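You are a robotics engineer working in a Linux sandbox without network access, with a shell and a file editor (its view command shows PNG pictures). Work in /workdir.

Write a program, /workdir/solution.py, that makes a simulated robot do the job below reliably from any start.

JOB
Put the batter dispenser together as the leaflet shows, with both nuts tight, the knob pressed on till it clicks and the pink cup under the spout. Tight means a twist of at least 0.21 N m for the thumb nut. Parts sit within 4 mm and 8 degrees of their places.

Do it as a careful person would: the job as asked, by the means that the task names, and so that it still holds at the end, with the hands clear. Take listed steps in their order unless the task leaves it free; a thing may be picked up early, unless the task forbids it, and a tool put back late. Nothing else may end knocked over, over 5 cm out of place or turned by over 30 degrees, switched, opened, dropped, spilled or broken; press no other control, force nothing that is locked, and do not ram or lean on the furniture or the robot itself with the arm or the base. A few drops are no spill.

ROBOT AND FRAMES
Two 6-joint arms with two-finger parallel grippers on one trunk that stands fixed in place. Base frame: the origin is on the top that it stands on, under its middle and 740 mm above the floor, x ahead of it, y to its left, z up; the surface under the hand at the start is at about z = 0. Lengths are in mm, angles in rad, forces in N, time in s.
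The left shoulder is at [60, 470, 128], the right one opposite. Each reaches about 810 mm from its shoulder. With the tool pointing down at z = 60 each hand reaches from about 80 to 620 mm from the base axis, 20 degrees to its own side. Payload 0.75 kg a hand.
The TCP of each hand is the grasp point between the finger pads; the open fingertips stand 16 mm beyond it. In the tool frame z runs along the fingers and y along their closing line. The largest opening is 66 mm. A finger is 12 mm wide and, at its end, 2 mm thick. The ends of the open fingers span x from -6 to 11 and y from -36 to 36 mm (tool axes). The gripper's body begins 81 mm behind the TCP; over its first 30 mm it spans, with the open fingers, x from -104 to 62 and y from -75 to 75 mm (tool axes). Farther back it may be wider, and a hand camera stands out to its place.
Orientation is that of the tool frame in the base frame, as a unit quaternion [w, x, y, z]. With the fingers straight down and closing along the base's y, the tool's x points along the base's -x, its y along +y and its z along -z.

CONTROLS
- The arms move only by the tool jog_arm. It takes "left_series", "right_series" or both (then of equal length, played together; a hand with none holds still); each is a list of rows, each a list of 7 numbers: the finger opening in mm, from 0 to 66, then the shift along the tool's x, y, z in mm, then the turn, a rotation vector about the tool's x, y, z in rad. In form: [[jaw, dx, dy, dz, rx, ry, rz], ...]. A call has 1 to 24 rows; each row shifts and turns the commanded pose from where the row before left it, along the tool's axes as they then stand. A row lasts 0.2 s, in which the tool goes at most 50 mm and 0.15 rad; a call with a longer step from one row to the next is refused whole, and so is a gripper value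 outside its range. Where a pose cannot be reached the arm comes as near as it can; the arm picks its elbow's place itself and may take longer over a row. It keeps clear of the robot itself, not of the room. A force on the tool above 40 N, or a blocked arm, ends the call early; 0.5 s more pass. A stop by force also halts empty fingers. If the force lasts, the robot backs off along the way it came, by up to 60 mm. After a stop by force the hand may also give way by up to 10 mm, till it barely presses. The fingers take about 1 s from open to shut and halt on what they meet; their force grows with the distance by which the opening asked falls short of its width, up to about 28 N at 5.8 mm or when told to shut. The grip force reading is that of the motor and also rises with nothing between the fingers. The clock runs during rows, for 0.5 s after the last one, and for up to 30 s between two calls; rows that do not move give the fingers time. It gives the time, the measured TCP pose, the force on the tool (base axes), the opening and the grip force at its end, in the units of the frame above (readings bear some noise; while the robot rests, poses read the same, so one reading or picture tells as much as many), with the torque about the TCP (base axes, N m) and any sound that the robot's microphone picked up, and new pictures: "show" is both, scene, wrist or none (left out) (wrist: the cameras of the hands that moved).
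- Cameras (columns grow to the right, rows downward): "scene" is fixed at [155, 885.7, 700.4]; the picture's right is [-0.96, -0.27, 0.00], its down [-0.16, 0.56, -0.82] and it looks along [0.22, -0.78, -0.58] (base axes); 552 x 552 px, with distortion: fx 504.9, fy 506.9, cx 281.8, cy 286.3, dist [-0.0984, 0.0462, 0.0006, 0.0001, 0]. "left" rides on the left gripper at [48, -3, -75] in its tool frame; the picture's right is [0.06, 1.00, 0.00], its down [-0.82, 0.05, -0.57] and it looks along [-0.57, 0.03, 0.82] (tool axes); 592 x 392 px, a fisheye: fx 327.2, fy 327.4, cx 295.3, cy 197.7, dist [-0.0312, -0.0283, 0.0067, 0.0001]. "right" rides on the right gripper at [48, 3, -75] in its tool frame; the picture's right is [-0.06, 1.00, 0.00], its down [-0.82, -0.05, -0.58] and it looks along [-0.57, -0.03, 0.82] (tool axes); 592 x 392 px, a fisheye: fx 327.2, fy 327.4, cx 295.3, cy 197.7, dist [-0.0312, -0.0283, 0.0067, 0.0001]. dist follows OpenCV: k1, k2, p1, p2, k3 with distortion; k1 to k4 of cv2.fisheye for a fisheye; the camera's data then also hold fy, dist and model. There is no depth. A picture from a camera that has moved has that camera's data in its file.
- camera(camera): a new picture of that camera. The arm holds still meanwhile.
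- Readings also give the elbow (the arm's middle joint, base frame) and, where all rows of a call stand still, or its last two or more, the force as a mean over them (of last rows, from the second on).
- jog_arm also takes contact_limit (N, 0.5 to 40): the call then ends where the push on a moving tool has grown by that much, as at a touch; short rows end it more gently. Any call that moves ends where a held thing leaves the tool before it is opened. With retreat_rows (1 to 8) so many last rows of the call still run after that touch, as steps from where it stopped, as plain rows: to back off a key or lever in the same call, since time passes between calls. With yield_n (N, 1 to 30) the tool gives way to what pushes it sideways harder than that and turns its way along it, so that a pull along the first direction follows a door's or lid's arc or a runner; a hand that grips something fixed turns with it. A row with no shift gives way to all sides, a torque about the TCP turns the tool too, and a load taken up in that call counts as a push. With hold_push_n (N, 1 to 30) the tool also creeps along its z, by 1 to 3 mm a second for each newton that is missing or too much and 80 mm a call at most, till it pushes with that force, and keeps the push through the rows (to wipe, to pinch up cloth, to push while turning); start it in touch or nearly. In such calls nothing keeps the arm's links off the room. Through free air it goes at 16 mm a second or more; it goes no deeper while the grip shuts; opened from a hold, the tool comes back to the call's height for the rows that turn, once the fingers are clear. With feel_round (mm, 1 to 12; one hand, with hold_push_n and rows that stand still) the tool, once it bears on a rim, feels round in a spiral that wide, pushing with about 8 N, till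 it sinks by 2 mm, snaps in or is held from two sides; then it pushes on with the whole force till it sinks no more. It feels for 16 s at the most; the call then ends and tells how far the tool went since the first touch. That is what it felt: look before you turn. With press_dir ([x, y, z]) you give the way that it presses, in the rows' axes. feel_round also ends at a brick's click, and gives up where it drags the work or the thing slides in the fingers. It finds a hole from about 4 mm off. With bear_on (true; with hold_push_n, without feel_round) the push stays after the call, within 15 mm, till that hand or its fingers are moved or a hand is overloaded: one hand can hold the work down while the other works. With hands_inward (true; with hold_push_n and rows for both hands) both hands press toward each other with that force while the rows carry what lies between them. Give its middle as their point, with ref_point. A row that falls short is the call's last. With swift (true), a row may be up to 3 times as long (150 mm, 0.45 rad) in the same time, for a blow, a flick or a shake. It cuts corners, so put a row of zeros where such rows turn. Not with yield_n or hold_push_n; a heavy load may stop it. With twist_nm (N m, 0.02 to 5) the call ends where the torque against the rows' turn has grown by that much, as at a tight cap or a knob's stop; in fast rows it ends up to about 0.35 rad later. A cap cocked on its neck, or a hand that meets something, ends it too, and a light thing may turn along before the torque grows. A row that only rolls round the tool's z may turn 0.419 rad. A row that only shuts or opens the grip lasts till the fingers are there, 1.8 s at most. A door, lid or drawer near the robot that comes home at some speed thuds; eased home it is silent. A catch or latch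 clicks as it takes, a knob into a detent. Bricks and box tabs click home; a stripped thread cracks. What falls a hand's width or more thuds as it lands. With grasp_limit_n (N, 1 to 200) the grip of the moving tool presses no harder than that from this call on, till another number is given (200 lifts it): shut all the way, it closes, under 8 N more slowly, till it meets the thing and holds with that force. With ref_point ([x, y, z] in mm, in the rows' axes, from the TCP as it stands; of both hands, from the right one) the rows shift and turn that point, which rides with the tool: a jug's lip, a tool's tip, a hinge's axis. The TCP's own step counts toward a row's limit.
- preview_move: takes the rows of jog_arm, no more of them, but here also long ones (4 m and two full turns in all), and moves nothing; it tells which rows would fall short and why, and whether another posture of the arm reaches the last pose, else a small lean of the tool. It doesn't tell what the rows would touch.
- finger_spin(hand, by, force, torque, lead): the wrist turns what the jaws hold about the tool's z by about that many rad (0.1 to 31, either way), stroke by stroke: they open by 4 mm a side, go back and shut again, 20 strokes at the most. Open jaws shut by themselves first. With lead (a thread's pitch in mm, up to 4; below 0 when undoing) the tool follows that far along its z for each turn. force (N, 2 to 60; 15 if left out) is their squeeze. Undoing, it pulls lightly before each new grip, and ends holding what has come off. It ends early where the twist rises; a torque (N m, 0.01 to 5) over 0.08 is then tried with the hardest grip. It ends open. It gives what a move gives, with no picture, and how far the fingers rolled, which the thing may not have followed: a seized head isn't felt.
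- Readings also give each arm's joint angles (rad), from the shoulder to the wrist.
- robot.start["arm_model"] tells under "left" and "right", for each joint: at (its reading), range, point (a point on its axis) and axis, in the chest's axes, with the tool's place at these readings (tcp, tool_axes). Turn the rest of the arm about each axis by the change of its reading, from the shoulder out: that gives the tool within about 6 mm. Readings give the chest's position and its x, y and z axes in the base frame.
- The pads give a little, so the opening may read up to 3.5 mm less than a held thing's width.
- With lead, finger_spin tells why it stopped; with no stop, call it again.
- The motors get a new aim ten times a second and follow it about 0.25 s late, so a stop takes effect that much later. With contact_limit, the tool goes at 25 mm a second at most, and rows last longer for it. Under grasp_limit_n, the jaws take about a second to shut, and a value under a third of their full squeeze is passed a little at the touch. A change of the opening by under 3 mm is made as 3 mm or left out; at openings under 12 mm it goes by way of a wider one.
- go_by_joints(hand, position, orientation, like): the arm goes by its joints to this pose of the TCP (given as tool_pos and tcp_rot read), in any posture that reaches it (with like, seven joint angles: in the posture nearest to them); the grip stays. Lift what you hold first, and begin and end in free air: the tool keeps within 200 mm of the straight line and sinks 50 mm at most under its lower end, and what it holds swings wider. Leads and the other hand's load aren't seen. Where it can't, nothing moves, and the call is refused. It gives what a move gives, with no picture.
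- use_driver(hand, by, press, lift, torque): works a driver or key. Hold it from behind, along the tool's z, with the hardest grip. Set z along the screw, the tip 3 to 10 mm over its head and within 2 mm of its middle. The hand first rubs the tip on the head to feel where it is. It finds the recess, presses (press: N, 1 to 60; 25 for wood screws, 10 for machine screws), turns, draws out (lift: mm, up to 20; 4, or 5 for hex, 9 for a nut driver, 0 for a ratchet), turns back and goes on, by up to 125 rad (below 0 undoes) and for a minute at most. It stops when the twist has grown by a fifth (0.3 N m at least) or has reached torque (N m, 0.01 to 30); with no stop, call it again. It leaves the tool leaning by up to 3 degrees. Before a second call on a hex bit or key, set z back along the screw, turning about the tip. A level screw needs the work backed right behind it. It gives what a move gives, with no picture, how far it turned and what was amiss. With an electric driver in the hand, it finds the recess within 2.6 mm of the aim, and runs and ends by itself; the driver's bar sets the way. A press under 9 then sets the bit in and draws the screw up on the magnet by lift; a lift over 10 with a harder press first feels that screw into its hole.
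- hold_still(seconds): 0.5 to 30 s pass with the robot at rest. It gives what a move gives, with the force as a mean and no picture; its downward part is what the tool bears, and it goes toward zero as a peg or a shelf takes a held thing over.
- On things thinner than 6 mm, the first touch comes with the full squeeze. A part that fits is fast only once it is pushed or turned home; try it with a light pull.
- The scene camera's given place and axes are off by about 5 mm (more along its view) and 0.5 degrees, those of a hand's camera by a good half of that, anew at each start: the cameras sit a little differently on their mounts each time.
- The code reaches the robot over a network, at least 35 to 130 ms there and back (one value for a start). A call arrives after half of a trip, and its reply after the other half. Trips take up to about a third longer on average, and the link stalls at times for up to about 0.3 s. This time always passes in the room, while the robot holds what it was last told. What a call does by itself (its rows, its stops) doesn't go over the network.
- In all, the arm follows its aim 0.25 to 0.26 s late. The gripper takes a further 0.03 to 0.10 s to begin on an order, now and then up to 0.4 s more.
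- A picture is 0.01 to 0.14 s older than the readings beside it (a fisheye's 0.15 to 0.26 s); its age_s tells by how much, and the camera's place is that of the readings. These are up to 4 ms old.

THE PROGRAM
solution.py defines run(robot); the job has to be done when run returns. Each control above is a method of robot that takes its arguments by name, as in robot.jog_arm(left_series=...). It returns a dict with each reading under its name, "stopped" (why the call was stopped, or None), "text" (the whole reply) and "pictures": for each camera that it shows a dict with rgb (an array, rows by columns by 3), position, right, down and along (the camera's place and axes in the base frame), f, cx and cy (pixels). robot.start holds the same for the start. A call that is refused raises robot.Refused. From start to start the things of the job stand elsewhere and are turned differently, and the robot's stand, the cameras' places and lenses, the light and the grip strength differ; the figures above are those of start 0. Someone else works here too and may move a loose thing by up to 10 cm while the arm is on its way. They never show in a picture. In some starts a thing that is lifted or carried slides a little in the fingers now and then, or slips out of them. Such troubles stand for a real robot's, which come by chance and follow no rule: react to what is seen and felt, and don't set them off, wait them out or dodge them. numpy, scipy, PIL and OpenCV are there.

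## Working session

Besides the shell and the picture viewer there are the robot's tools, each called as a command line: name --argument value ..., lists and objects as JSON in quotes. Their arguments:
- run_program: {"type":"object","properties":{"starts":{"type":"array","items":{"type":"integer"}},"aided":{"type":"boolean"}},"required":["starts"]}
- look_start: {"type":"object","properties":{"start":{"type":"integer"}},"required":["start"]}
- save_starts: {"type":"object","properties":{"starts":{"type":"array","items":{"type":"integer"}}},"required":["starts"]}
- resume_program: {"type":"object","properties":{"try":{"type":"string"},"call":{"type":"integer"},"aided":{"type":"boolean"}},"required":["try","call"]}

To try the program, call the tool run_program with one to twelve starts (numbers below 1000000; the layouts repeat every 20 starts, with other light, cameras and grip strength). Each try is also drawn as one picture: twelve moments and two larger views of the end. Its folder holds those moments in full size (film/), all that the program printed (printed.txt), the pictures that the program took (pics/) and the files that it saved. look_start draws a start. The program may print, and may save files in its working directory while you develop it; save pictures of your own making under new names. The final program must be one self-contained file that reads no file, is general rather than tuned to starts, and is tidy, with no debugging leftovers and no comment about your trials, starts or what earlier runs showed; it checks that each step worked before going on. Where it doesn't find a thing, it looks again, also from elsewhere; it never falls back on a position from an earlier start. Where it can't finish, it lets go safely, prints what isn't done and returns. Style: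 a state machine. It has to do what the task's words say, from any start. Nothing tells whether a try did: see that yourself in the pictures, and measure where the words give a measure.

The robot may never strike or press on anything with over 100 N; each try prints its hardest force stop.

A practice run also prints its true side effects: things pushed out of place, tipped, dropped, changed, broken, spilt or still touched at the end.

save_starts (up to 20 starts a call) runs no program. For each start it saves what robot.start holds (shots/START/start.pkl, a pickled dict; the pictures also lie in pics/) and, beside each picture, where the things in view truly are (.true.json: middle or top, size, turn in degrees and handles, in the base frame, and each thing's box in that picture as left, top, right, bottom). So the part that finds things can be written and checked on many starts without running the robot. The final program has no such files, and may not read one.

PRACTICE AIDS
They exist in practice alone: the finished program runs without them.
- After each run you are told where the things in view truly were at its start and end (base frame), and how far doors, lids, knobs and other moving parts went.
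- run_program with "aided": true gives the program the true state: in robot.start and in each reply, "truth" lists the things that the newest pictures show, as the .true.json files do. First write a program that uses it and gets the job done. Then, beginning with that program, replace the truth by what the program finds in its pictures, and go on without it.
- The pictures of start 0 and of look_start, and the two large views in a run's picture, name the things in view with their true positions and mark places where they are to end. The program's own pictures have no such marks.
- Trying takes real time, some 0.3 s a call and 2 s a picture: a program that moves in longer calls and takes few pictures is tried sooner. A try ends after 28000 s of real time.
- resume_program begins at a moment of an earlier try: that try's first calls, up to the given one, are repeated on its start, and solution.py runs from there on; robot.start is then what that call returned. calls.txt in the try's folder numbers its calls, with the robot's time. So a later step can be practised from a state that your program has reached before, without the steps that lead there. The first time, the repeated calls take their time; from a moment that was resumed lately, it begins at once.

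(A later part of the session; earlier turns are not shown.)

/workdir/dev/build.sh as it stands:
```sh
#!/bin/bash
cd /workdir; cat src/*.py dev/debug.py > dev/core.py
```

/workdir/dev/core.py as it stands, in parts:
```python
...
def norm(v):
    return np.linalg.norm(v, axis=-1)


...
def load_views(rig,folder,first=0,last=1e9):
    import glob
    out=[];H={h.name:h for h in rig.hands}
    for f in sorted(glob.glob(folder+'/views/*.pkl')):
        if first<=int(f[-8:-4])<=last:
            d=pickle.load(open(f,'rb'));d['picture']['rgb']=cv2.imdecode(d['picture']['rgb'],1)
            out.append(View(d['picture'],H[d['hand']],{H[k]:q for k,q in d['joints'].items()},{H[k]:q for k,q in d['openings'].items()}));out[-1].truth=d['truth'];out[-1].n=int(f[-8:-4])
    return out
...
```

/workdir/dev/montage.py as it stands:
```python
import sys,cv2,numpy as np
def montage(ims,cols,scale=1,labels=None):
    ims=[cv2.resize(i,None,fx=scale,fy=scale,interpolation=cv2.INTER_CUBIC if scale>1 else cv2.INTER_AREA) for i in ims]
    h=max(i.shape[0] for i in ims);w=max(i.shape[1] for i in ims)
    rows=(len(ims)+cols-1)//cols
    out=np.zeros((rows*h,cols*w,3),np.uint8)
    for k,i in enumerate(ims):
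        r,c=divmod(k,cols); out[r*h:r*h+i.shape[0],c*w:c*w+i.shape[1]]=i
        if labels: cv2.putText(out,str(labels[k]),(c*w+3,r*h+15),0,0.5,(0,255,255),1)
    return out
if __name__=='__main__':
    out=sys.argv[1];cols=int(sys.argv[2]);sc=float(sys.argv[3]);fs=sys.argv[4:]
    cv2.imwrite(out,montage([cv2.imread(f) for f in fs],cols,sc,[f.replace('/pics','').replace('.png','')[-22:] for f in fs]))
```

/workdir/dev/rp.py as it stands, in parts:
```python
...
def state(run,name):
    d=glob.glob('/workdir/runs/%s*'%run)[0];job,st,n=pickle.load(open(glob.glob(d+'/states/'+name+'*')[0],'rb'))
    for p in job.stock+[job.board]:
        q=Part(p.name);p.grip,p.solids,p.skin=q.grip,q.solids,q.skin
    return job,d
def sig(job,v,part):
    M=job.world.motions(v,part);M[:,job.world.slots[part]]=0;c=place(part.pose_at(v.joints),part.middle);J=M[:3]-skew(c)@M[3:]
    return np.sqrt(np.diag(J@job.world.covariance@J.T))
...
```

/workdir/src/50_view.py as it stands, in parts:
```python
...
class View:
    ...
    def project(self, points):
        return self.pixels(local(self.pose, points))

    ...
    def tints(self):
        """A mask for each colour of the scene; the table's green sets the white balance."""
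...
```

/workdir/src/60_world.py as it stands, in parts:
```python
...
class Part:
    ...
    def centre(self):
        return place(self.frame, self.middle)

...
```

```bash
cd /workdir; cat src/80_plans.py src/82_stand.py src/86_skills.py
```

```text
# ------------------------------------------------------------------------------ plans

APPROACH, HOVER, LIFT = 45.0, 16.0, 40.0
ANY_PITCH = (0, 15, 30, 45, 60, 75, 90, 105, 120, 135, 150)
LYING = dict(knob=90, nut=38, cup=78)

# A hold is the tool's pose in the part's frame. Spin turns the part's goal about its axis.
Plan = collections.namedtuple("Plan", "cost hand hold spin")


def hold_at(grip, pitch, side=1, heading=0.0):
    rotation = facing(heading, pitch)
    point = np.array(grip.point, float) * [1, side, 1]
    position = point - rotation @ [2 * abs(np.sin(pitch)), 0, grip.depth]
    lowest = place(pose(position, rotation), [(-3, 0, FINGERTIP), (8, 0, FINGERTIP)])[:, 2].min()
    return pose(position + Z * max(grip.low - lowest, 0) * (abs(pitch) < 1.3), rotation)


def holds(grip, pitches):
    signed = sorted({sign * pitch for pitch in pitches for sign in (1, -1)}, key=abs)
    return [(pitch * DEG, hold_at(grip, pitch * DEG, side)) for pitch in signed for side in ((1, -1) if grip.point[1] else (1,))]


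def gape(grip):
    return min(WIDEST, grip.width + 24)


def release_gape(grip):
    return min(WIDEST, grip.width + 16)


def backed(tool, distance):
    return tool @ pose(-distance * Z)


def righted(frame):
    """The frame spun about its z so that its y lies level."""
    level = frame[2, :3]
    return frame @ pose(0 * Z, turn(Z * np.arctan2(level[1], level[0])))


def resting(part, spot, rotation=np.eye(3)):
    """The pose in which a part with this rotation lies on a spot."""
    frame = pose(spot - rotation @ part.middle, rotation)
    return shifted(frame, Z * (spot[2] - place(frame, part.skin)[:, 2].min()))


class Planner:
    """Chooses grasps, routes and viewpoints from what the world model holds."""

    def __init__(self, rig, board):
        self.rig, self.world, self.board = rig, rig.world, board

    def skins(self, skip=()):
        return [place(part.pose_at(self.rig.postures()), part.skin) for part in self.world.parts if part not in skip]

    def space(self, hand, opening=None, skip=(), alone=False, extra=()):
        held = [part for part in self.world.parts if part.holder is hand]
        obstacles, other = self.skins(held + list(skip)) + list(extra), self.rig.other(hand)
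        if not alone:
            obstacles.append(arm_skin(other.links(other.joints), other.opening))
        load = place(held[0].frame, held[0].skin) if held and held[0] not in skip else None
        return Space(hand, self.board, obstacles, hand.opening if opening is None else opening, load)

    @staticmethod
    def best(space, options, margin=2.0):
        """Of (key, tool poses) options, the most comfortable one with room: (cost, key), or None."""
        ranked = []
        for key, tools in options:
            costs = [min(map(discomfort, space.hand.postures(tool, margin=0.08)), default=np.inf) for tool in (tools[0], tools[-1])]
            ranked.append((np.mean(costs), key, tools))
        found = []
        for cost, key, tools in sorted(ranked, key=lambda option: option[0]):
            if cost > min([total for total, _ in found], default=50):
                break
            path = space.along(tools, margin)
            if path:
                found.append((cost + 0.05 * max(12 - space.gap(path[0]), 0) + 0.1 * max(3 - space.gap(path[-1]), 0), key))
        return min(found, key=lambda option: option[0], default=None)

    def pick_up(self, space, part, at, hold):
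        """The best turn of a hold about the part's axis for taking it: (cost, hold), or None."""
        for rise in np.linspace(0, part.grip.rise, 1 + int(np.ceil(part.grip.rise / 4))):
            options = []
            for spin in part.spins():
                tool = shifted(at @ spin @ hold, rise * Z)
                if tool[2, 2] < -0.15 and abs(tool[2, 1]) < 0.5 and space.hand.postures(shifted(tool, LIFT * Z)):
                    options.append((inverse(at) @ tool, [backed(tool, APPROACH), backed(tool, APPROACH / 2), tool]))
            found = self.best(space, options)
            if found or not options:
                return found and (found[0] + 0.05 * rise, found[1])
        return None

    def set_down(self, space, part, mouth, seat, hold):
        """The best spin of a part's goal for bringing it there: (cost, spin), or None."""
        options = []
        for spin in part.spins():
            first, last = mouth @ spin @ hold, seat @ spin @ hold
            if last[2, 2] < 0.05 and abs(last[2, 1]) < 0.5:
                options.append((spin, [shifted(first, HOVER * Z), blend(first, last, 0.5), backed(last, 25), last]))
        return self.best(space, options)

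    def picks(self, part, at, pitches):
        """The ways to take a part from a pose: (cost, hand, hold) each, the best first."""
        found = []
        for hand in self.rig.hands:
            space = self.space(hand, gape(part.grip), [part], True, [place(at, part.skin)])
            for pitch, hold in holds(part.grip, pitches):
                pick = self.pick_up(space, part, at, hold)
                if pick:
                    found.append((pick[0] + 0.5 * pitch ** 2 + 0.3 * (pitch < 0), hand, pick[1]))
        return sorted(found, key=lambda pick: pick[0])

    def transfer(self, part, picks, mouth, seat):
        """The best of the picks for bringing a part to a seat, or None."""
        spaces = {hand: self.space(hand, release_gape(part.grip), [part], True, [place(seat, part.skin)]) for hand in self.rig.hands}
        plans = []
        for cost, hand, hold in picks:
            put = all(plan.cost > cost for plan in plans) and self.set_down(spaces[hand], part, mouth, seat, hold)
            if put:
                plans.append(Plan(cost + put[0], hand, hold, put[1]))
        return min(plans, key=lambda plan: plan.cost, default=None)

    def free_spots(self, part, near, keep_off=()):
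        """Places on the board that have room round them, the nearest first."""
        grid = place(self.board.frame, [(x, y, BOARD_TOP) for x in range(-120, 121, 30) for y in range(-330, 331, 30)])
        points = np.vstack(self.skins([part]) + list(keep_off))
        room = cKDTree(points[points[:, 2] > BOARD_TOP + 4, :2]).query(grid[:, :2])[0] - part.reach
        order = np.argsort(norm(grid - near) - 2 * np.minimum(room, 70))
        return grid[order][room[order] > 22]

    def relay(self, part, picks, near, onward, keep_off=()):
        """A plan and a pose for standing a part on the board, such that onward(pose) holds; or None."""
        for spot in self.free_spots(part, near, keep_off)[:30] if picks else ():
            rest = resting(part, spot)
            plan = self.transfer(part, picks[:8], rest, rest)
            if plan and onward(rest):
                return plan, rest
        return None

    def lay_down(self, part, picks, near):
        """A plan and a pose for laying a part on its side, from where it can be stood up; or None."""
        for spot, heading in itertools.product(self.free_spots(part, near)[:10:2], np.arange(0, 360, 30) * DEG):
            rest = resting(part, spot, turn(Z * heading) @ turn(Y * LYING[part.name] * DEG))
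            plan = self.transfer(part, picks[:8], rest, rest)
            if plan and self.relay(part, self.picks(part, rest, ANY_PITCH[2:5]), near, np.any):
                return plan, rest
        return None

    def clear_share(self, hand, eye, focus, parts, radius):
        """How much of the parts' outlines near the focus an eye would see."""
        shares, postures = [], self.rig.postures()
        for part in parts:
            points = part.outline(part.pose_at(postures), eye, 0.02)[0]
            points = points[norm(points - focus) < radius]
            if len(points):
                shares.append(self.world.in_sight(hand, eye, points, part, postures, self.rig.openings()).mean())
        return (min(shares) + np.mean(shares)) / 2 if shares else 1.0

    def viewpoint(self, hand, focus, parts, avoid=(), distances=(165, 210, 280), slopes=(12, 25, 40, 60), radius=30.0):
        """A posture whose camera sees much of the parts near the focus, from a new side: (score, posture)."""
        space, options = self.space(hand, WIDEST), []
        for heading, slope, distance in itertools.product(np.arange(0, 360, 20) * DEG, slopes, distances):
            rotation = facing(heading, (55 - slope) * DEG)
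            sight = rotation @ hand.mount[:3, 2]
            tool = pose(focus - distance * sight - rotation @ hand.mount[:3, 3], rotation)
            joints = min(hand.postures(tool, margin=0.1), key=discomfort, default=None)
            if joints is not None and joints[2] > 0.4 and abs(joints[4]) > 0.25:
                fresh = min([norm(np.cross(sight, unit(focus - eye))) for eye in avoid], default=1)
                merit = (0.25 + fresh) * min(distances) / distance * np.exp(-0.15 * discomfort(joints) - 0.002 * abs(slope - slopes[1]))
                options.append((merit, joints, focus - distance * sight))
        found = []
        for merit, joints, eye in sorted(options, key=lambda option: -option[0]):
            if len(found) > 24 or merit < max([score for score, _ in found], default=0):
                break
            if space.gap(joints) > 30:
                found.append((merit * self.clear_share(hand, eye, focus, parts, radius), joints))
        return max(found, key=lambda option: option[0], default=(0, None))


# A nut is spun with the fingers straight down, and both hands have to reach the middle.
# A stand that is too far off for that, or not level, is carried by its posts.

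NUT_REACH, MIDDLE_REACH = 505.0, 600.0
CORNERS = np.array([(x, y, 0) for x in (-110, 110) for y in (-60, 60)])
SMALL = ("cup", "nut", "knob", "spring", "lid")


def out_of_reach(rig, frame):
    """By how much the work on a stand in this pose lies too far from the shoulders."""
    spots = place(frame, [POST_SPAN * X, -POST_SPAN * X, 0 * X])
    far = np.array([norm((spots - hand.shoulder())[:, :2]) for hand in rig.hands])
    return max(far[:, :2].min(0).max() - NUT_REACH, far[:, 2].max() - MIDDLE_REACH)


def plate_gap(frame, points):
    """How far the nearest of the points lies from the stand's plate, seen from above."""
    return norm((abs(local(frame, points)[:, :2]) - PLATE_HALF).clip(0)).min()


def stand_sites(planner, stand):
    """Level poses within reach for the stand, each with the small parts in its way; the best first."""
    clouds = {part: place(part.frame, part.skin) for part in planner.world.parts if part is not stand and part.name != "leaflet"}
    clouds = {part: cloud[cloud[:, 2] > BOARD_TOP + 4 * (part is planner.board) - 20 * (part is not planner.board)][::3] for part, cloud in clouds.items()}
    heading, sites = np.arctan2(stand.frame[1, 0], stand.frame[0, 0]), []
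    for x, y, spin in itertools.product(range(180, 420, 12), range(-120, 121, 12), np.arange(-90, 90, 10) * DEG):
        site = pose((x, y, BOARD_TOP), turn(Z * (heading + spin)))
        inset = (BOARD_HALF - abs(local(planner.board.frame, place(site, CORNERS))[:, :2])).min()
        reach = out_of_reach(planner.rig, site)
        if inset > -15 and reach < -5:
            gaps = {part: plate_gap(site, cloud) for part, cloud in clouds.items()}
            in_way = [part for part, gap in gaps.items() if gap < 12]
            if all(part.name in SMALL for part in in_way):
                room = min(gap for part, gap in gaps.items() if part not in in_way and part is not planner.board)
                cost = norm(site[:3, 3] - stand.frame[:3, 3]) / 200 + abs(spin) + 3.5 * len(in_way)
                sites.append((cost + max(45 - room, 0) / 15 + max(reach + 30, 0) / 30 + max(5 - inset, 0) / 10, site, in_way))
    return [option[1:] for option in sorted(sites, key=lambda option: option[0])]


def carry_frames(start, site):
    high = max(start[2, 3], site[2, 3]) + 42
    over = [pose(np.r_[frame[:2, 3], high], site[:3, :3] if frame is site else swing(frame[:3, 2], Z) @ frame[:3, :3]) for frame in (start, site)]
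    return [start] + [blend(*over, share) for share in np.linspace(0, 1, 6)] + [site]


def stand_carry(planner, stand):
    """A site for the stand, a hold on a post for each hand and the parts in the way; or None."""
    rig, grip, tried = planner.rig, stand.grip, []
    spaces = {hand: planner.space(hand, gape(grip), [stand], True) for hand in rig.hands}
    others = np.vstack(planner.skins([stand, planner.board]))
    for site, in_way in stand_sites(planner, stand):
        frames = carry_frames(stand.frame, site)
        swept = np.vstack([local(frame, others[::2]) for frame in frames[1:-1]])
        repeat = any(norm(site[:3, 3] - old[:3, 3]) + 100 * norm(site[:3, 0] - old[:3, 0]) < 25 for old in tried)
        if repeat or ((abs(swept[:, :2]) < PLATE_HALF + 15).all(1) & (swept[:, 2] > -4)).any():
            continue
        tried.append(site)
        plans = []
        for ends in (stand.spins(), stand.spins()[::-1]):
            choice = []
            for hand, end in zip(rig.hands, ends):
                options = [end @ hold_at(grip, pitch * DEG, 1, heading * DEG) for pitch in grip.pitches for heading in range(45, 316, 15)]
                choice.append(planner.best(spaces[hand], [(hold, [backed(frames[0] @ hold, APPROACH)] + [frame @ hold for frame in frames]
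                                                           + [backed(site @ hold, APPROACH)]) for hold in options], 10))
            if all(choice) and hands_apart(planner, frames, [hold for _, hold in choice]):
                plans.append((choice[0][0] + choice[1][0], dict(zip(rig.hands, [hold for _, hold in choice]))))
        if plans:
            return site, min(plans, key=lambda plan: plan[0])[1], in_way
        if len(tried) > 25:
            break
    return None


def hands_apart(planner, frames, both):
    for frame in frames[::2] + frames[-1:]:
        left, right = [min(hand.postures(frame @ hold), key=discomfort) for hand, hold in zip(planner.rig.hands, both)]
        if Space(planner.rig.left, planner.board, [arm_skin(planner.rig.right.links(right), 40)], 40).gap(left) < 20:
            return False
    return True


# ----------------------------------------------------------------------------- skills

LOOKOUTS = ((210, 390, -90), (170, 150, -30), (330, 110, -70), (290, 260, 10), (410, 280, -50), (470, 400, -95))


class Worker:
    """Looks at parts, takes them and sets them down."""

    def __init__(self, robot):
        self.world, self.board = World(), Part("board")
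        self.rig, self.finder = Rig(robot, self.world), Finder(self.world, self.board)
        self.planner = Planner(self.rig, self.board)

    def load(self, hand):
        return next((part for part in self.world.parts if part.holder is hand), None)

    def go(self, hand, goal, jaw=None):
        """Travels to a posture, sending the other hand home if it is in the way."""
        jaw, other = hand.jaw if jaw is None else jaw, self.rig.other(hand)
        route = self.planner.space(hand, max(jaw, hand.opening)).route(hand.joints, goal)
        if route is None and travel(other.joints, other.home) > 40 and goal is not hand.home:
            self.park(other)
            route = self.planner.space(hand, max(jaw, hand.opening)).route(hand.joints, goal)
        if route is None:
            raise Trouble("no free route for the %s hand" % hand.name)
        hand.jaw = jaw
        self.rig.move({hand: route})

    def reach(self, hand, tool, jaw=None):
        goal = min(hand.postures(tool), key=discomfort, default=None)
        if goal is None:
            raise Trouble("a pose is out of reach")
        self.go(hand, goal, jaw)

    def park(self, *hands):
        for hand in hands:
            if travel(hand.joints, hand.home) > 40:
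                self.go(hand, hand.home)

    def look_round(self, variant):
        """Pictures of the whole table, from places that change with the variant."""
        views, swerve = [], turn(Z * 2.4 * variant) @ X * min(variant, 1)
        self.park(*self.rig.hands)
        for hand in self.rig.hands:
            for x, y, yaw in LOOKOUTS:
                tool = pose((x + 30 * swerve[0], (y + 30 * swerve[1]) * hand.side, 290), facing((yaw + 15 * swerve[0]) * hand.side * DEG))
                space = self.planner.space(hand, WIDEST)
                paths = (space.along([shifted(tool, rise * Z)], 25) for rise in (0, 45, 80))
                for path in itertools.islice(filter(None, paths), 1):
                    self.go(hand, path[0], WIDEST)
                    views.append(self.rig.picture(hand))
            self.park(hand)
        return views

    def watch(self, hands, focus, parts, avoid=(), **options):
        """Takes one of the free hands to where it sees the parts well; returns that hand, or None."""
        choices = {hand: self.planner.viewpoint(hand, focus, parts, avoid, **options) for hand in hands}
        hand = max(hands, key=lambda each: choices[each][0])
        if choices[hand][0] > 0:
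            self.go(hand, choices[hand][1], WIDEST)
            return hand
        return None

    def close_looks(self, part):
        """Pictures of a part from two sides."""
        views, near = [], max(140, 2.2 * part.reach)
        for _ in range(2):
            hand = self.watch(self.rig.hands, part.centre(), [part], [view.eye for view in views], radius=part.reach,
                              distances=(near, near + 45, near + 110), slopes=(20, 32, 45, 60))
            if hand:
                views.append(self.rig.picture(hand))
        return views

    def inspect(self, part):
        """Makes sure from near how a part lies; tells whether it is there."""
        views = self.close_looks(part)
        found = bool(views) and self.finder.find(views, part)
        if found:
            debug_views(self, views, [part])
            self.level(part)
        return found

    def level(self, part):
        """A part that stands nearly upright on one floor stands quite upright on it."""
        floor = self.finder.floor(place(part.frame, part.skin[part.skin[:, 2] < part.skin[:, 2].min() + 1]))
        if part.name in SMALL and lean(part.frame) < 12 * DEG and np.ptp(floor) < 1 and abs(part.frame[2, 3] - floor[0]) < 4:
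            self.world.put(part, resting(part, np.r_[part.centre()[:2], floor[0]]), spread(1, 0.7, 0.002))
        elif part.name not in ("stand", "yoke"):
            self.world.put(part, righted(part.frame), spread(0.7, 0.7, 0.01))

    def follow(self, views, parts, near, far=None):
        """Refits parts that may have moved a little, or else by more; tells whether the first one is seen."""
        fits = []
        for doubt, search in ((near, 0), (far, 24)):
            if doubt is not None and max([support for support, _ in fits], default=0) < 0.75:
                saved = self.world.snapshot()
                for part, share in zip(parts, [1.0] + [0.3] * len(parts)):
                    self.world.loosen(part, share * doubt)
                self.world.fit(views, parts, (4, 3, 2, 1.5, 1, 1) if search else (2.5, 1.5, 1, 1), search)
                support, count = self.world.support(views, parts[0])
                log("   follow", parts[0].name, search, round(support, 2), count, np.array([100 * self.world.support([v], p)[0] for p in parts for v in views]).round())
                debug_views(self, views, parts)
                if support > CLEARLY_SEEN - 0.1 and count > 12:
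                    fits.append((support - 0.002 * search, self.world.snapshot()))
                self.world.restore(saved, views)
        if fits:
            self.world.restore(max(fits, key=lambda fit: fit[0])[1], views)
        return bool(fits)

    def take(self, part, hand, hold):
        grip, rig = part.grip, self.rig
        self.park(rig.other(hand))
        self.reach(hand, backed(part.frame @ hold, APPROACH), gape(grip))
        for distance in (22, 5):
            before = part.centre()
            seen = self.follow([rig.picture(hand)], [part], spread(1, 0.3, 0.003, 0.005), spread(8, 0.5, 0.005, 0.05))
            if not seen or norm(part.centre() - before) > 7:
                self.withdraw(hand)
                raise Trouble("the %s is not where it was" % part.name)
            tool = part.frame @ hold
            rig.settle(hand, backed(tool, max(distance, min(norm(hand.now()[:3, 3] - tool[:3, 3]) - 8, 35))), tolerance=1.5, tries=4)
            rig.glide(hand, backed(tool, distance))
        miss = rig.settle(hand, tool, grip.depth * Z)
        rig.set_jaws([hand], 0, grip.force)
        log("   grip miss %.1f opening %.1f" % (miss, hand.opening))
        if not grip.width - 6 < hand.opening < grip.width + 4:
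            self.let_go(hand, gape(grip))
            raise Trouble("the fingers missed the %s" % part.name)
        frame = inverse(hand.now()) @ part.frame
        self.world.put(part, shifted(frame, -Y * (frame @ hold)[1, 3]), spread(0.5, 0.5, 0.01, 0.01), hand)
        rig.glide(hand, shifted(hand.now(), LIFT * Z))
        self.follow([rig.picture(hand)], [part], spread(1.5, 1.5, 0.05, 0.01), spread(4, 4, 0.15, 0.05))
        log("   in hand", describe(part.frame @ hold))

    def let_go(self, hand, opening):
        """Opens the fingers and draws them back."""
        part = self.load(hand)
        if part:
            self.world.put(part, hand.now() @ part.frame, spread(1, 1, 0.02, 0.01))
        self.rig.set_jaws([hand], opening)
        self.withdraw(hand)

    def withdraw(self, hand):
        for distance in (APPROACH, 0.75 * APPROACH, 0.5 * APPROACH):
            if hand.posture_near(backed(hand.now(), distance), hand.joints, margin=0.05) is not None:
                self.rig.glide(hand, backed(hand.now(), distance), 10)
                break

    def lower(self, part, mouth, seat, beyond=3.0):
        """Lowers a held part from mouth to seat till it bears; returns the height that is left."""
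        hand = part.holder
        foot, span = part.frame[:3, 3], max(mouth[2, 3] - seat[2, 3], 1.0)
        for _ in range(60):
            height = place(hand.now(), foot)[2] - seat[2, 3]
            push = -hand.strain(foot)[2]
            at = blend(seat, mouth, np.clip(height / span, 0, 1))
            log("     lower h %.1f push %.1f off" % (height, push), (place(hand.now(), foot) - at[:3, 3])[:2], hand.force)
            if push > (4 if height < 2.5 else 7) or height < 0.5 - beyond:
                break
            step = np.clip(min(span - height, height - 4) / 1.5, 2, 15)
            at = blend(seat, mouth, np.clip((height - step) / span, 0, 1))
            at[2, 3] = seat[2, 3] + height - step
            self.rig.move({hand: [hand.correction(at @ inverse(part.frame), foot, 0.04)]}, 10, free=False)
        return height

    def stand_on_board(self, part, rest):
        """Sets a held part down in a resting pose."""
        hand = part.holder
        self.reach(hand, shifted(rest, LIFT * Z) @ inverse(part.frame))
        self.follow([self.rig.picture(hand)], [part, self.board], spread(1, 1, 0.03, 0.01), spread(4, 4, 0.15, 0.05))
        self.rig.glide(hand, shifted(rest, 9 * Z) @ inverse(part.frame))
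        self.rig.settle(hand, shifted(rest, 5 * Z) @ inverse(part.frame), part.frame[:3, 3], 1.5, 0.03, 5)
        self.lower(part, shifted(rest, 5 * Z), rest)
        self.let_go(hand, release_gape(part.grip))

    def line_up(self, part, mates, mouth):
        """Brings a held part right over the pose that mouth() gives, under the eyes of both hands."""
        hand, rig = part.holder, self.rig
        self.reach(hand, shifted(mouth(), HOVER * Z) @ inverse(part.frame))
        eye = place(hand.now(), hand.mount[:3, 3])
        eyes = [hand, self.watch([rig.other(hand)], mouth()[:3, 3] + 8 * Z, [part] + mates, [eye], radius=max(part.reach, 25))]
        for height in (7.0, 2.0):
            views = [rig.picture(each) for each in eyes if each]
            if not self.follow(views, [part] + mates, spread(1, 1, 0.03, 0.01), spread(4, 4, 0.15, 0.05)):
                raise Trouble("the %s has slipped" % part.name)
            miss = rig.settle(hand, shifted(mouth(), height * Z) @ inverse(part.frame), part.frame[:3, 3], 0.5, 0.012, 10)
            log("   lined up miss %.2f" % miss, describe(inverse(mouth()) @ hand.now() @ part.frame))
        return [each for each in eyes if each]
```

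```bash
cd /workdir; cat src/90_job.py dev/debug.py dev/rp.py dev/dbg.py dev/fnd.py
```

```text
# -------------------------------------------------------------------------------- the job

# A part meets its guide with its foot at mouth, and ends with it at seat on its base.
Step = collections.namedtuple("Step", "label name guide mouth base seat")
STEPS = (
    Step("cup in the ring", "cup", "stand", (0, 0, 34), "stand", (0, 0, 26)),
    Step("yoke on the posts", "yoke", "stand", (0, 0, STUD_TOP), "stand", (0, 0, POST_TOP)),
    Step("first nut tight", "nut", "stand", (POST_SPAN, 0, STUD_TOP), "stand", (POST_SPAN, 0, 168)),
    Step("second nut tight", "nut", "stand", (-POST_SPAN, 0, STUD_TOP), "stand", (-POST_SPAN, 0, 168)),
    Step("funnel in the yoke", "funnel", "yoke", (0, 0, 12), "yoke", (0, 0, YOKE_THICKNESS - FLANGE)),
    Step("rod in the funnel", "rod", "funnel", (0, 0, FUNNEL_TOP), "funnel", (0, 0, 1)),
    Step("spring over the rod", "spring", "rod", (0, 0, ROD_TOP), "rod", (0, 0, COLLAR_TOP)),
    Step("lid on the funnel", "lid", "rod", (0, 0, ROD_TOP), "funnel", (0, 0, FUNNEL_TOP - LID_SKIRT)),
    Step("knob pressed on", "knob", "rod", (0, 0, ROD_TOP), "rod", (0, 0, ROD_TOP - 12)),
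)
SEARCH_ORDER = ("stand", "leaflet", "lid", "yoke", "funnel", "cup", "knob", "rod", "nut", "nut", "spring")


class Job(Worker):
    """The state machine: each state is a method that returns the next state."""

    def __init__(self, robot):
        super().__init__(robot)
        self.stock = [Part(name) for name in SEARCH_ORDER]
        self.named = {part.name: part for part in self.stock}
        self.stand, self.mounted, self.rounds = self.named["stand"], {}, 0
        self.step = self.part = self.plan = self.rest = None
        self.eyes = []

    def mouth(self):
        return self.named[self.step.guide].frame @ pose(self.step.mouth)

    def seat(self, step=None):
        step = step or self.step
        return self.named[step.base].frame @ pose(step.seat)

    def mates(self):
        return [self.named[name] for name in dict.fromkeys((self.step.guide, self.step.base))] + [self.named["yoke"]] * (self.step.name == "nut")

    def survey(self):
        views = self.look_round(self.rounds)
        self.rounds += 1
        if self.board.frame is None and not self.finder.find_board(views):
            raise Trouble("the board is not in sight")
        for part in self.stock:
            if part.frame is None:
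                self.finder.find(views, part)
        return self.next_step

    def next_step(self):
        self.step = next((step for step in STEPS if step not in self.mounted), None)
        if self.step is None:
            return None
        loose = [part for part in self.stock if part.name == self.step.name and part not in self.mounted.values()]
        known = [part for part in loose if part.frame is not None]
        if not known:
            return self.survey
        self.part = min(known, key=lambda part: norm(part.centre() - self.mouth()[:3, 3]))
        return self.choose_grasp if self.inspect(self.part) else self.survey

    def direct_plan(self, at):
        step, mouth = self.step, self.mouth()
        release = {"nut": shifted(mouth, -4 * Z), "spring": shifted(self.seat(), 22 * Z)}.get(step.name, self.seat())
        return self.planner.transfer(self.part, self.planner.picks(self.part, at, self.part.grip.pitches), mouth, release)

    def choose_grasp(self):
        part, planner = self.part, self.planner
        self.plan, self.rest = self.direct_plan(part.frame), None
        if self.plan is None:
            picks, middle = planner.picks(part, part.frame, ANY_PITCH), np.array([300, 0, 0])
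            self.plan, self.rest = (planner.relay(part, picks, middle, self.direct_plan)
                                    or (part.name in LYING and planner.lay_down(part, picks, middle)) or (None, None))
        if self.plan is None:
            raise Trouble("there is no way to take the %s" % part.name)
        log("plan", self.plan.hand.name, "%.2f" % self.plan.cost, "pitch %.0f" % (angle_between(self.plan.hold[:3, 2], -Z) / DEG), None if self.rest is None else self.rest[:3, 3])
        return self.pick

    def pick(self):
        self.take(self.part, self.plan.hand, self.plan.hold)
        return self.approach if self.rest is None else self.put_by

    def put_by(self):
        self.stand_on_board(self.part, self.rest @ self.plan.spin)
        return self.next_step

    def approach(self):
        self.eyes = self.line_up(self.part, self.mates(), lambda: self.mouth() @ self.plan.spin)
        return {"nut": self.screw, "knob": self.press}.get(self.step.name, self.insert)

    def insert(self):
        self.lower(self.part, self.mouth() @ self.plan.spin, self.seat() @ self.plan.spin)
        self.let_go(self.plan.hand, release_gape(self.part.grip))
        return self.check

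    def screw(self):
        return None

    def press(self):
        return None

    def check(self):
        part = self.part
        seen = self.follow([self.rig.picture(hand) for hand in self.eyes], [part] + self.mates(), spread(2, 2, 0.03, 0.02), spread(5, 5, 0.1, 0.05))
        off = inverse(self.seat()) @ part.frame
        log("check", seen, off[:3, 3], "tilt %.1f" % (lean(off) / DEG))
        truth_line(self, part.name, "stand")
        self.mounted[self.step] = part
        return self.next_step
import os,pickle,time
np.set_printoptions(precision=1,suppress=True,linewidth=200)
_T0=time.time();_N=[0]
def log(*a):
    with open('log.txt','a') as f: print('%4d %4.0f'%(_N[0],time.time()-_T0),*a,file=f)
def describe(p): return '%s %s deg'%(p[:3,3],turn_of(p[:3,:3])/DEG)
_K=[0]
def debug_views(w,views,parts):
    ims=[]
    for v in views:
        p=parts[0];at=p.pose_at(v.joints);c=place(at,p.middle);s=float(np.clip(norm(v.eye-c)/327*400/(2.3*p.reach+25),0.8,3))
        im=cv2.resize((255*(v.rgb[...,::-1]/255.)**0.65).astype(np.uint8),None,fx=s,fy=s,interpolation=cv2.INTER_CUBIC)
        for q in parts:
            P,uv,n=w.world.visible(v,q)
            if len(P):
                r,g=v.edges(uv,n,1);ok=(abs(r)<0.9)&(g>3)
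                for u,o in zip((uv+.5)*s-.5,ok): cv2.circle(im,tuple(int(x) for x in np.round(u*16)),14,(0,255,0) if o else (0,0,255),-1,cv2.LINE_AA,4)
        x,y=np.clip(v.project(c),0,[592,392])*s;pad=cv2.copyMakeBorder(im,200,200,200,200,0);o=pad[int(y):int(y)+400,int(x):int(x)+400]
        o=np.ascontiguousarray(o[::-1,::-1] if v.fisheye else o);cv2.putText(o,'%d %s %s'%(_N[0],p.name,getattr(v.owner,'name','scene')),(4,16),0,0.55,(0,255,255),1);ims.append(o)
    os.makedirs('dbg',exist_ok=True)
    for o in ims[:4]: cv2.imwrite('dbg/%03d_%04d.jpg'%(_K[0],_N[0]),o);_K[0]+=1
class Spy:
    """counts calls, keeps the newest truth, logs odd texts"""
    def __init__(s,robot): s.robot=robot;s.start=robot.start;s.Refused=robot.Refused;s.truth=robot.start.get('truth')
    def __getattr__(s,name):
        if name.startswith('__'): raise AttributeError(name)
        f=getattr(s.robot,name)
        def call(**kw):
            _N[0]+=1;r=s.last=f(**kw)
            if r.get('truth'): s.truth=r['truth']
            extra=[l for l in r['text'].split('\n') if not l.startswith(('time_s','left_','right_','chest','truth')) and l.strip() and 'joints allow' not in l]
            if name!='camera' and (extra or r.get('stopped')): log('  <%s>'%name,r.get('stopped'),' | '.join(extra)[:500])
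            return r
        return call
def truth_line(w,*names):
    T=getattr(w.rig.robot,'truth',None) or []
    for t in T:
        if any(n in t['name'].split()[-1] for n in names): log('   TRUTH',t['name'],t.get('centre'),t.get('yaw'),t.get('tilt'),t.get('foot_top_z'))

_pic=Rig.picture
def _picture(s,hand):
    s.robot.last=None;v=_pic(s,hand)
    os.makedirs('views',exist_ok=True);r=s.robot.last;p=dict(r['pictures'][hand.name]);p['rgb']=cv2.imencode('.png',np.asarray(p['rgb']))[1]
    pickle.dump(dict(picture=p,hand=hand.name,joints={h.name:q for h,q in v.joints.items()},openings={h.name:q for h,q in v.openings.items()},truth=r.get('truth')),open('views/%04d.pkl'%_N[0],'wb'))
    return v
Rig.picture=_picture
def load_views(rig,folder,first=0,last=1e9):
    import glob
    out=[];H={h.name:h for h in rig.hands}
    for f in sorted(glob.glob(folder+'/views/*.pkl')):
        if first<=int(f[-8:-4])<=last:
            d=pickle.load(open(f,'rb'));d['picture']['rgb']=cv2.imdecode(d['picture']['rgb'],1)
            out.append(View(d['picture'],H[d['hand']],{H[k]:q for k,q in d['joints'].items()},{H[k]:q for k,q in d['openings'].items()}));out[-1].truth=d['truth'];out[-1].n=int(f[-8:-4])
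    return out
def dev_run(robot,stop_at=None,patch=None):
    """runs the state machine, saving the job before each state; /workdir/dev/resume.txt names a saved one"""
    spy=Spy(robot);f='/workdir/dev/resume.txt'
    if robot.start['time_s']>1:
        job,name,_N[0]=pickle.load(open(open(f).read().strip(),'rb'));job.rig.robot=spy;state=getattr(job,name)
        for p in job.stock+[job.board]:
            q=Part(p.name);p.grip,p.solids,p.skin=q.grip,q.solids,q.skin
        job.mounted={[t for t in STEPS if t.label==s.label][0]:p for s,p in job.mounted.items()}
        if job.step: job.step=[t for t in STEPS if t.label==job.step.label][0]
    else: job=Job(spy);state=job.survey
    os.makedirs('states',exist_ok=True)
    while state:
        job.rig.robot=None;pickle.dump((job,state.__name__,_N[0]),open('states/%04d_%s.pkl'%(_N[0],state.__name__),'wb'));job.rig.robot=spy
        log('STATE',state.__name__,job.step and job.step.label)
        if stop_at and stop_at(job,state.__name__): break
        state=job.advance(state) if hasattr(job,'advance') else state()
    return job
from sim import *
import core
def state(run,name):
    d=glob.glob('/workdir/runs/%s*'%run)[0];job,st,n=pickle.load(open(glob.glob(d+'/states/'+name+'*')[0],'rb'))
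    for p in job.stock+[job.board]:
        q=Part(p.name);p.grip,p.solids,p.skin=q.grip,q.solids,q.skin
    return job,d
def sig(job,v,part):
    M=job.world.motions(v,part);M[:,job.world.slots[part]]=0;c=place(part.pose_at(v.joints),part.middle);J=M[:3]-skew(c)@M[3:]
    return np.sqrt(np.diag(J@job.world.covariance@J.T))
def clean():
    import shutil;shutil.rmtree('dbg',ignore_errors=True);open('log.txt','w').close()
def show(cols=5,sc=.9):
    from montage import montage
    fs=sorted(glob.glob('dbg/*.jpg'))[:20];cv2.imwrite('/workdir/view/a.jpg',montage([cv2.imread(f) for f in fs],min(cols,len(fs)),sc))
import sys,glob,cv2
sys.path.insert(0,'/workdir/dev')
from montage import montage
d=glob.glob('/workdir/runs/%s*'%sys.argv[1])[0];a,b=int(sys.argv[2]),int(sys.argv[3]);sc=float(sys.argv[4]) if len(sys.argv)>4 else 0.9
fs=[f for f in sorted(glob.glob(d+'/dbg/*.jpg')) if a<=int(f[-8:-4])<=b][:15]
cv2.imwrite('/workdir/view/a.jpg',montage([cv2.imread(f) for f in fs],min(len(fs),5),sc));print(len(fs))
from sim import *
import core
def one(d,verbose=False):
    n=int(d.split('start')[-1]);T=truth_of(n)
    w=Worker(Fake(0));V=load_views(w.rig,d,0,30);F=Finder(w.world,w.board);t=time.time()
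    ok=F.find_board(V);b=[t for t in T if 'board' in t['name']][0]
    s='%d board %s %.2f %s %.1fs'%(n,ok,w.world.support(V,w.board)[0],(w.board.frame[:3,3]-b['centre'])[:2],time.time()-t)
    E=[]
    for nm in 'stand leaflet lid yoke funnel cup knob rod nut nut spring'.split():
        t=time.time();p=Part(nm)
        if not F.find(V,p): s+='\n   %s NOT FOUND'%nm;continue
        c=place(p.frame,p.middle)-(w.board.frame[:3,3]-b['centre'])*[1,1,0];tr=min([t for t in T if NAMES[t['name']]==nm],key=lambda t:norm(c-t['centre']))
        e=norm(c-tr['centre']);tl=angle_between(p.frame[:3,2],Z)/DEG
        tr['n']=tr.get('n',0)+1;E.append((nm,c-tr['centre'],tl-tr['tilt'],w.world.support(V,p)[0]))
        if verbose or nm!='leaflet' and (e>7 or abs(tl-tr['tilt'])>20) or nm=='leaflet' and norm(c-tr['centre']-[50,0,-36])>14: s+='\n   %s err %s tilt %.0f/%.0f sup %.2f %.1fs'%(nm,c-tr['centre'],tl,tr['tilt'],w.world.support(V,p)[0],time.time()-t)
    return s,E
if __name__=='__main__':
    from multiprocessing import Pool
    ds=[d for d in sorted(glob.glob('../runs/01[01]_start*')) if len(sys.argv)<2 or d.split('start')[-1] in sys.argv[1:]]
    if len(ds)==1: print(one(ds[0],True)[0])
    else:
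        A=[]
        for s,E in Pool(2).imap(one,ds): print(s,flush=True);A+=E
        for nm in COLOURS:
            e=np.array([np.r_[a[1],a[2],a[3]*100] for a in A if a[0]==nm]);print(nm,np.median(e,0),e.std(0),e[:,4].min().round())
```

```bash
cd /workdir; cat dev/sim.py; cat runs/012_start34/log.txt | tail -30; ls runs/012_start34 runs/012_start34/views runs/012_start34/states; ls runs
```

```text
"""offline planning tests from the saved truth"""
from core import *
import sys,pickle,glob,time
import json
NAMES={'dispenser stand':'stand','small pink cup':'cup','funnel yoke':'yoke','batter funnel':'funnel','valve rod':'rod','valve spring':'spring','funnel lid':'lid','thumb nut':'nut','valve knob':'knob','dispenser board':'board','dispenser leaflet':'leaflet'}
def truth_of(n):
    T=[]
    for f in glob.glob(f'/workdir/shots/{n%20}/pics/*.true.json'):
        j=json.load(open(f));j=j if isinstance(j,list) else j.get('things',j)
        for t in j:
            if t['name'] in NAMES and not any(u['name']==t['name'] and u['centre']==t['centre'] for u in T): T.append(t)
    b=np.array([t for t in T if t['name']=='dispenser board'][0]['centre'])
    have=[t['name'] for t in T]
    for nm,off in(('dispenser leaflet',(272,300,113)),('valve rod',(100,-185,85)),('funnel yoke',(-15,285,8))):
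        if nm not in have:T.append(dict(name=nm,centre=list(b+off),yaw=0 if 'yoke' in nm else -90,tilt=0))
    return T
def frame_of(t,part,board=None,tdir=None):
    c=np.array(t['centre'],float);yaw=t['yaw']*DEG
    if part.name=='board': return pose(c*[1,1,0],turn(Z*(yaw+np.pi/2)))
    if part.name=='leaflet':
        R=turn(Z*(yaw+np.pi/2));return pose(c*[1,1,0]-R@[96,0,0],R@turn(Y*LEAFLET_LEAN))
    if tdir is None: tdir=0 if board is None or c[0]>board[0] else np.pi
    R=turn(turn(Z*tdir)@Y*t['tilt']*DEG)@turn(Z*yaw)
    return pose(c-R@part.middle,R)
class Fake:
    def __init__(s,n): s.start=pickle.load(open(f'/workdir/shots/{n}/start.pkl','rb'))
def make(n):
    W=World();rig=Rig(Fake(n),W);P={};T=truth_of(n);b=[t for t in T if t['name']=='dispenser board'][0]['centre']
    for t in T:
        nm=NAMES[t['name']];p=Part(nm);W.put(p,frame_of(t,p,b),[1]*3+[.01]*3);P[nm+('2' if nm in P else '')]=p
    for h in rig.hands:h.joints=h.home
    return rig,Planner(rig,P['board']),P

def ends(P,k):
    S=P['stand'].frame;up=lambda z,x=0:S@pose((x,0,z))
    return dict(cup=(up(34),up(25)),yoke=(up(182),up(160)),nut=(up(182,95),up(178,95)),nut2=(up(182,-95),up(178,-95)),funnel=(up(170),up(73)),rod=(up(210),up(74)),spring=(up(261),up(200)),lid=(up(261),up(200.6)),knob=(up(261),up(248)))[k]
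if __name__=='__main__':
    for n in (map(int,sys.argv[1:]) if len(sys.argv)>1 else range(20)):
        rig,pl,P=make(n);S=P['stand'];t=time.time();yaw=lambda f:np.arctan2(f[1,0],f[0,0])/DEG
        if out_of_reach(rig,S.frame)>0 or S.frame[2,2]<0.999:
            r=stand_carry(pl,S)
            print(n,'reach %.0f'%out_of_reach(rig,S.frame),S.frame[:2,3].round(),round(yaw(S.frame)),'->',r and (r[0][:2,3],round(yaw(r[0])),[(round(angle_between(h[:3,2],-Z)/DEG),round(np.arctan2(*(r[0]@h)[1::-1,2])/DEG)) for h in r[1].values()],[p.name for p in r[2]]),'%.1fs'%(time.time()-t),flush=True)
            if r:S.frame=r[0]
        s='   %d:'%n
        for k in 'cup yoke nut nut2 funnel rod spring lid knob'.split():
            if k not in P: s+=' %s?'%k;continue
            t=time.time();p=P[k];m,e=ends(P,k);r=pl.transfer(p,righted(p.frame) if k!='yoke' else p.frame,m,e)
            s+=' %s=%s(%.1fs)'%(k,r and '%s%d/%.1f'%(r.hand.name[0],angle_between(r.hold[:3,2],-Z)/DEG+.5,r.cost),time.time()-t)
            p.frame=e if k!='spring' else e@pose(-24*Z)
        print(s,flush=True)
  28   43       nut score 0.37 support 0.75 459 [396.1 153.4  19.5] tilt 8
  28   43       nut score 0.37 support 0.78 452 [396.3 154.   19.3] tilt 6
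  28   44       nut score 0.11 support 0.83 230 [118.1 159.2   7.9] tilt 2
  28   44       nut score 0.11 support 0.79 226 [118.  159.2   7.9] tilt 2
  28   44       nut score 0.11 support 0.78 220 [117.4 159.5   8. ] tilt 4
  28   44       nut score 0.11 support 0.79 218 [117.5 159.5   7.9] tilt 4
  28   45       spring score 0.14 support 0.79 289 [411.6  16.4  26. ] tilt 1
  28   45       spring score 0.09 support 0.49 265 [411.3  15.4  21.8] tilt 58
  28   45       spring score 0.09 support 0.46 277 [411.3  15.3  24.3] tilt 113
  28   45       spring score 0.08 support 0.46 250 [410.1  16.1  20.7] tilt 55
  28   45 STATE next_step None
  32   56       cup score 0.11 support 0.33 314 [437.7 -50.   39.3] tilt 142
  32   56       cup score 0.08 support 0.24 378 [446.8 -46.8  34. ] tilt 22
  32   56       cup score 0.07 support 0.32 282 [456.  -59.6  35.8] tilt 13
  32   56       cup score 0.04 support 0.22 379 [440.9 -47.   40.2] tilt 54
  32   56 STATE survey cup in the ring
  60   84       cup score 0.25 support 0.64 818 [409.2 -89.7  26.4] tilt 3
  60   84       cup score 0.25 support 0.63 827 [409.1 -89.7  26.5] tilt 3
  60   84       cup score 0.24 support 0.62 829 [409.2 -89.6  26.5] tilt 3
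  60   84       cup score 0.24 support 0.61 836 [408.8 -89.6  26.8] tilt 5
  60   84 STATE next_step cup in the ring
  64   91       cup score 0.09 support 0.60 440 [409.4 -89.6  25.3] tilt 1
  64   91       cup score 0.06 support 0.21 208 [454.4 -55.7  37.5] tilt 101
  64   91       cup score 0.06 support 0.24 353 [454.8 -51.4  31.2] tilt 21
  64   91       cup score 0.06 support 0.18 173 [450.5 -58.   37.7] tilt 100
  64   91 STATE choose_grasp cup in the ring
  64   92 plan right 0.25 pitch 0 None
  64   92 STATE pick cup in the ring
  67   97    follow cup 0 0.34 322 [34.]
  67   97    follow cup 24 0.33 322 [33.]
runs/012_start34:
calls.txt
dbg
film
film.png
log.txt
pics
printed.txt
solution.py
states
views

runs/012_start34/states:
0000_survey.pkl
0028_next_step.pkl
0032_survey.pkl
0060_next_step.pkl
0064_choose_grasp.pkl
0064_pick.pkl

runs/012_start34/views:
0004.pkl
0006.pkl
0008.pkl
0010.pkl
0012.pkl
0014.pkl
0017.pkl
0019.pkl
0021.pkl
0023.pkl
0025.pkl
0027.pkl
0030.pkl
0032.pkl
0036.pkl
0038.pkl
0040.pkl
0042.pkl
0044.pkl
0046.pkl
0049.pkl
0051.pkl
0053.pkl
0055.pkl
0057.pkl
0059.pkl
0062.pkl
0064.pkl
0067.pkl
002_start0
003_start14
004_start14
004_start34
004_start54
005_start14
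006_start14
007_start14
007_start16
007_start6
008_start14
009_start14
010_start20
010_start21
010_start22
010_start23
010_start24
010_start25
010_start26
010_start27
010_start28
010_start29
011_start30
011_start31
011_start33
011_start36
011_start37
012_start34
```

View /workdir/start0/pics/000_scene.png

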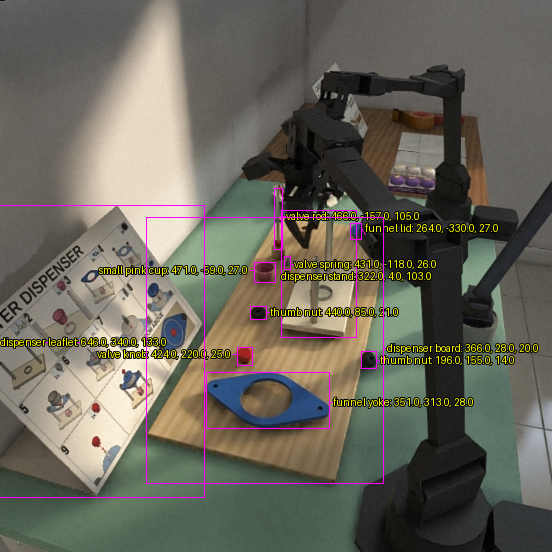

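```bash
cd /workdir/dev; ./build.sh; cat > t5.py <<'E'
from rp import *
from montage import montage
job,d=state('012','0064_pick');V=load_views(job.rig,d,28,70);V=[v for v in V if v.n in (30,32,62,64,67)]
cup=job.named['cup'];ims=[];ms=[]
for v in V:
    c=v.project(cup.centre()).astype(int);R=75
    pad=lambda a:cv2.copyMakeBorder(a,R,R,R,R,0)[c[1]:c[1]+2*R,c[0]:c[0]+2*R]
    im=cv2.resize(pad(v.rgb[...,::-1].copy()),None,fx=2.5,fy=2.5,interpolation=cv2.INTER_CUBIC)
    m=cv2.resize(pad((v.tints['pink']*255).astype(np.uint8)),None,fx=2.5,fy=2.5);ims.append(im);ms.append(np.dstack([m]*3))
    print(v.n,sig(job,v,cup),norm(v.eye-cup.centre()))
cv2.imwrite('/workdir/view/a.jpg',montage(ims+ms,5,1))
E
OMP_NUM_THREADS=1 python3 t5.py
```

```text
30 [0.9 0.9 0.5] 182.49334922140832
32 [1.  1.6 0.5] 251.02325549986162
62 [0.9 0.9 0.5] 183.6376548150168
64 [1.  1.5 0.5] 247.86165849082647
67 [0.9 0.9 0.4] 146.90507138887963
```

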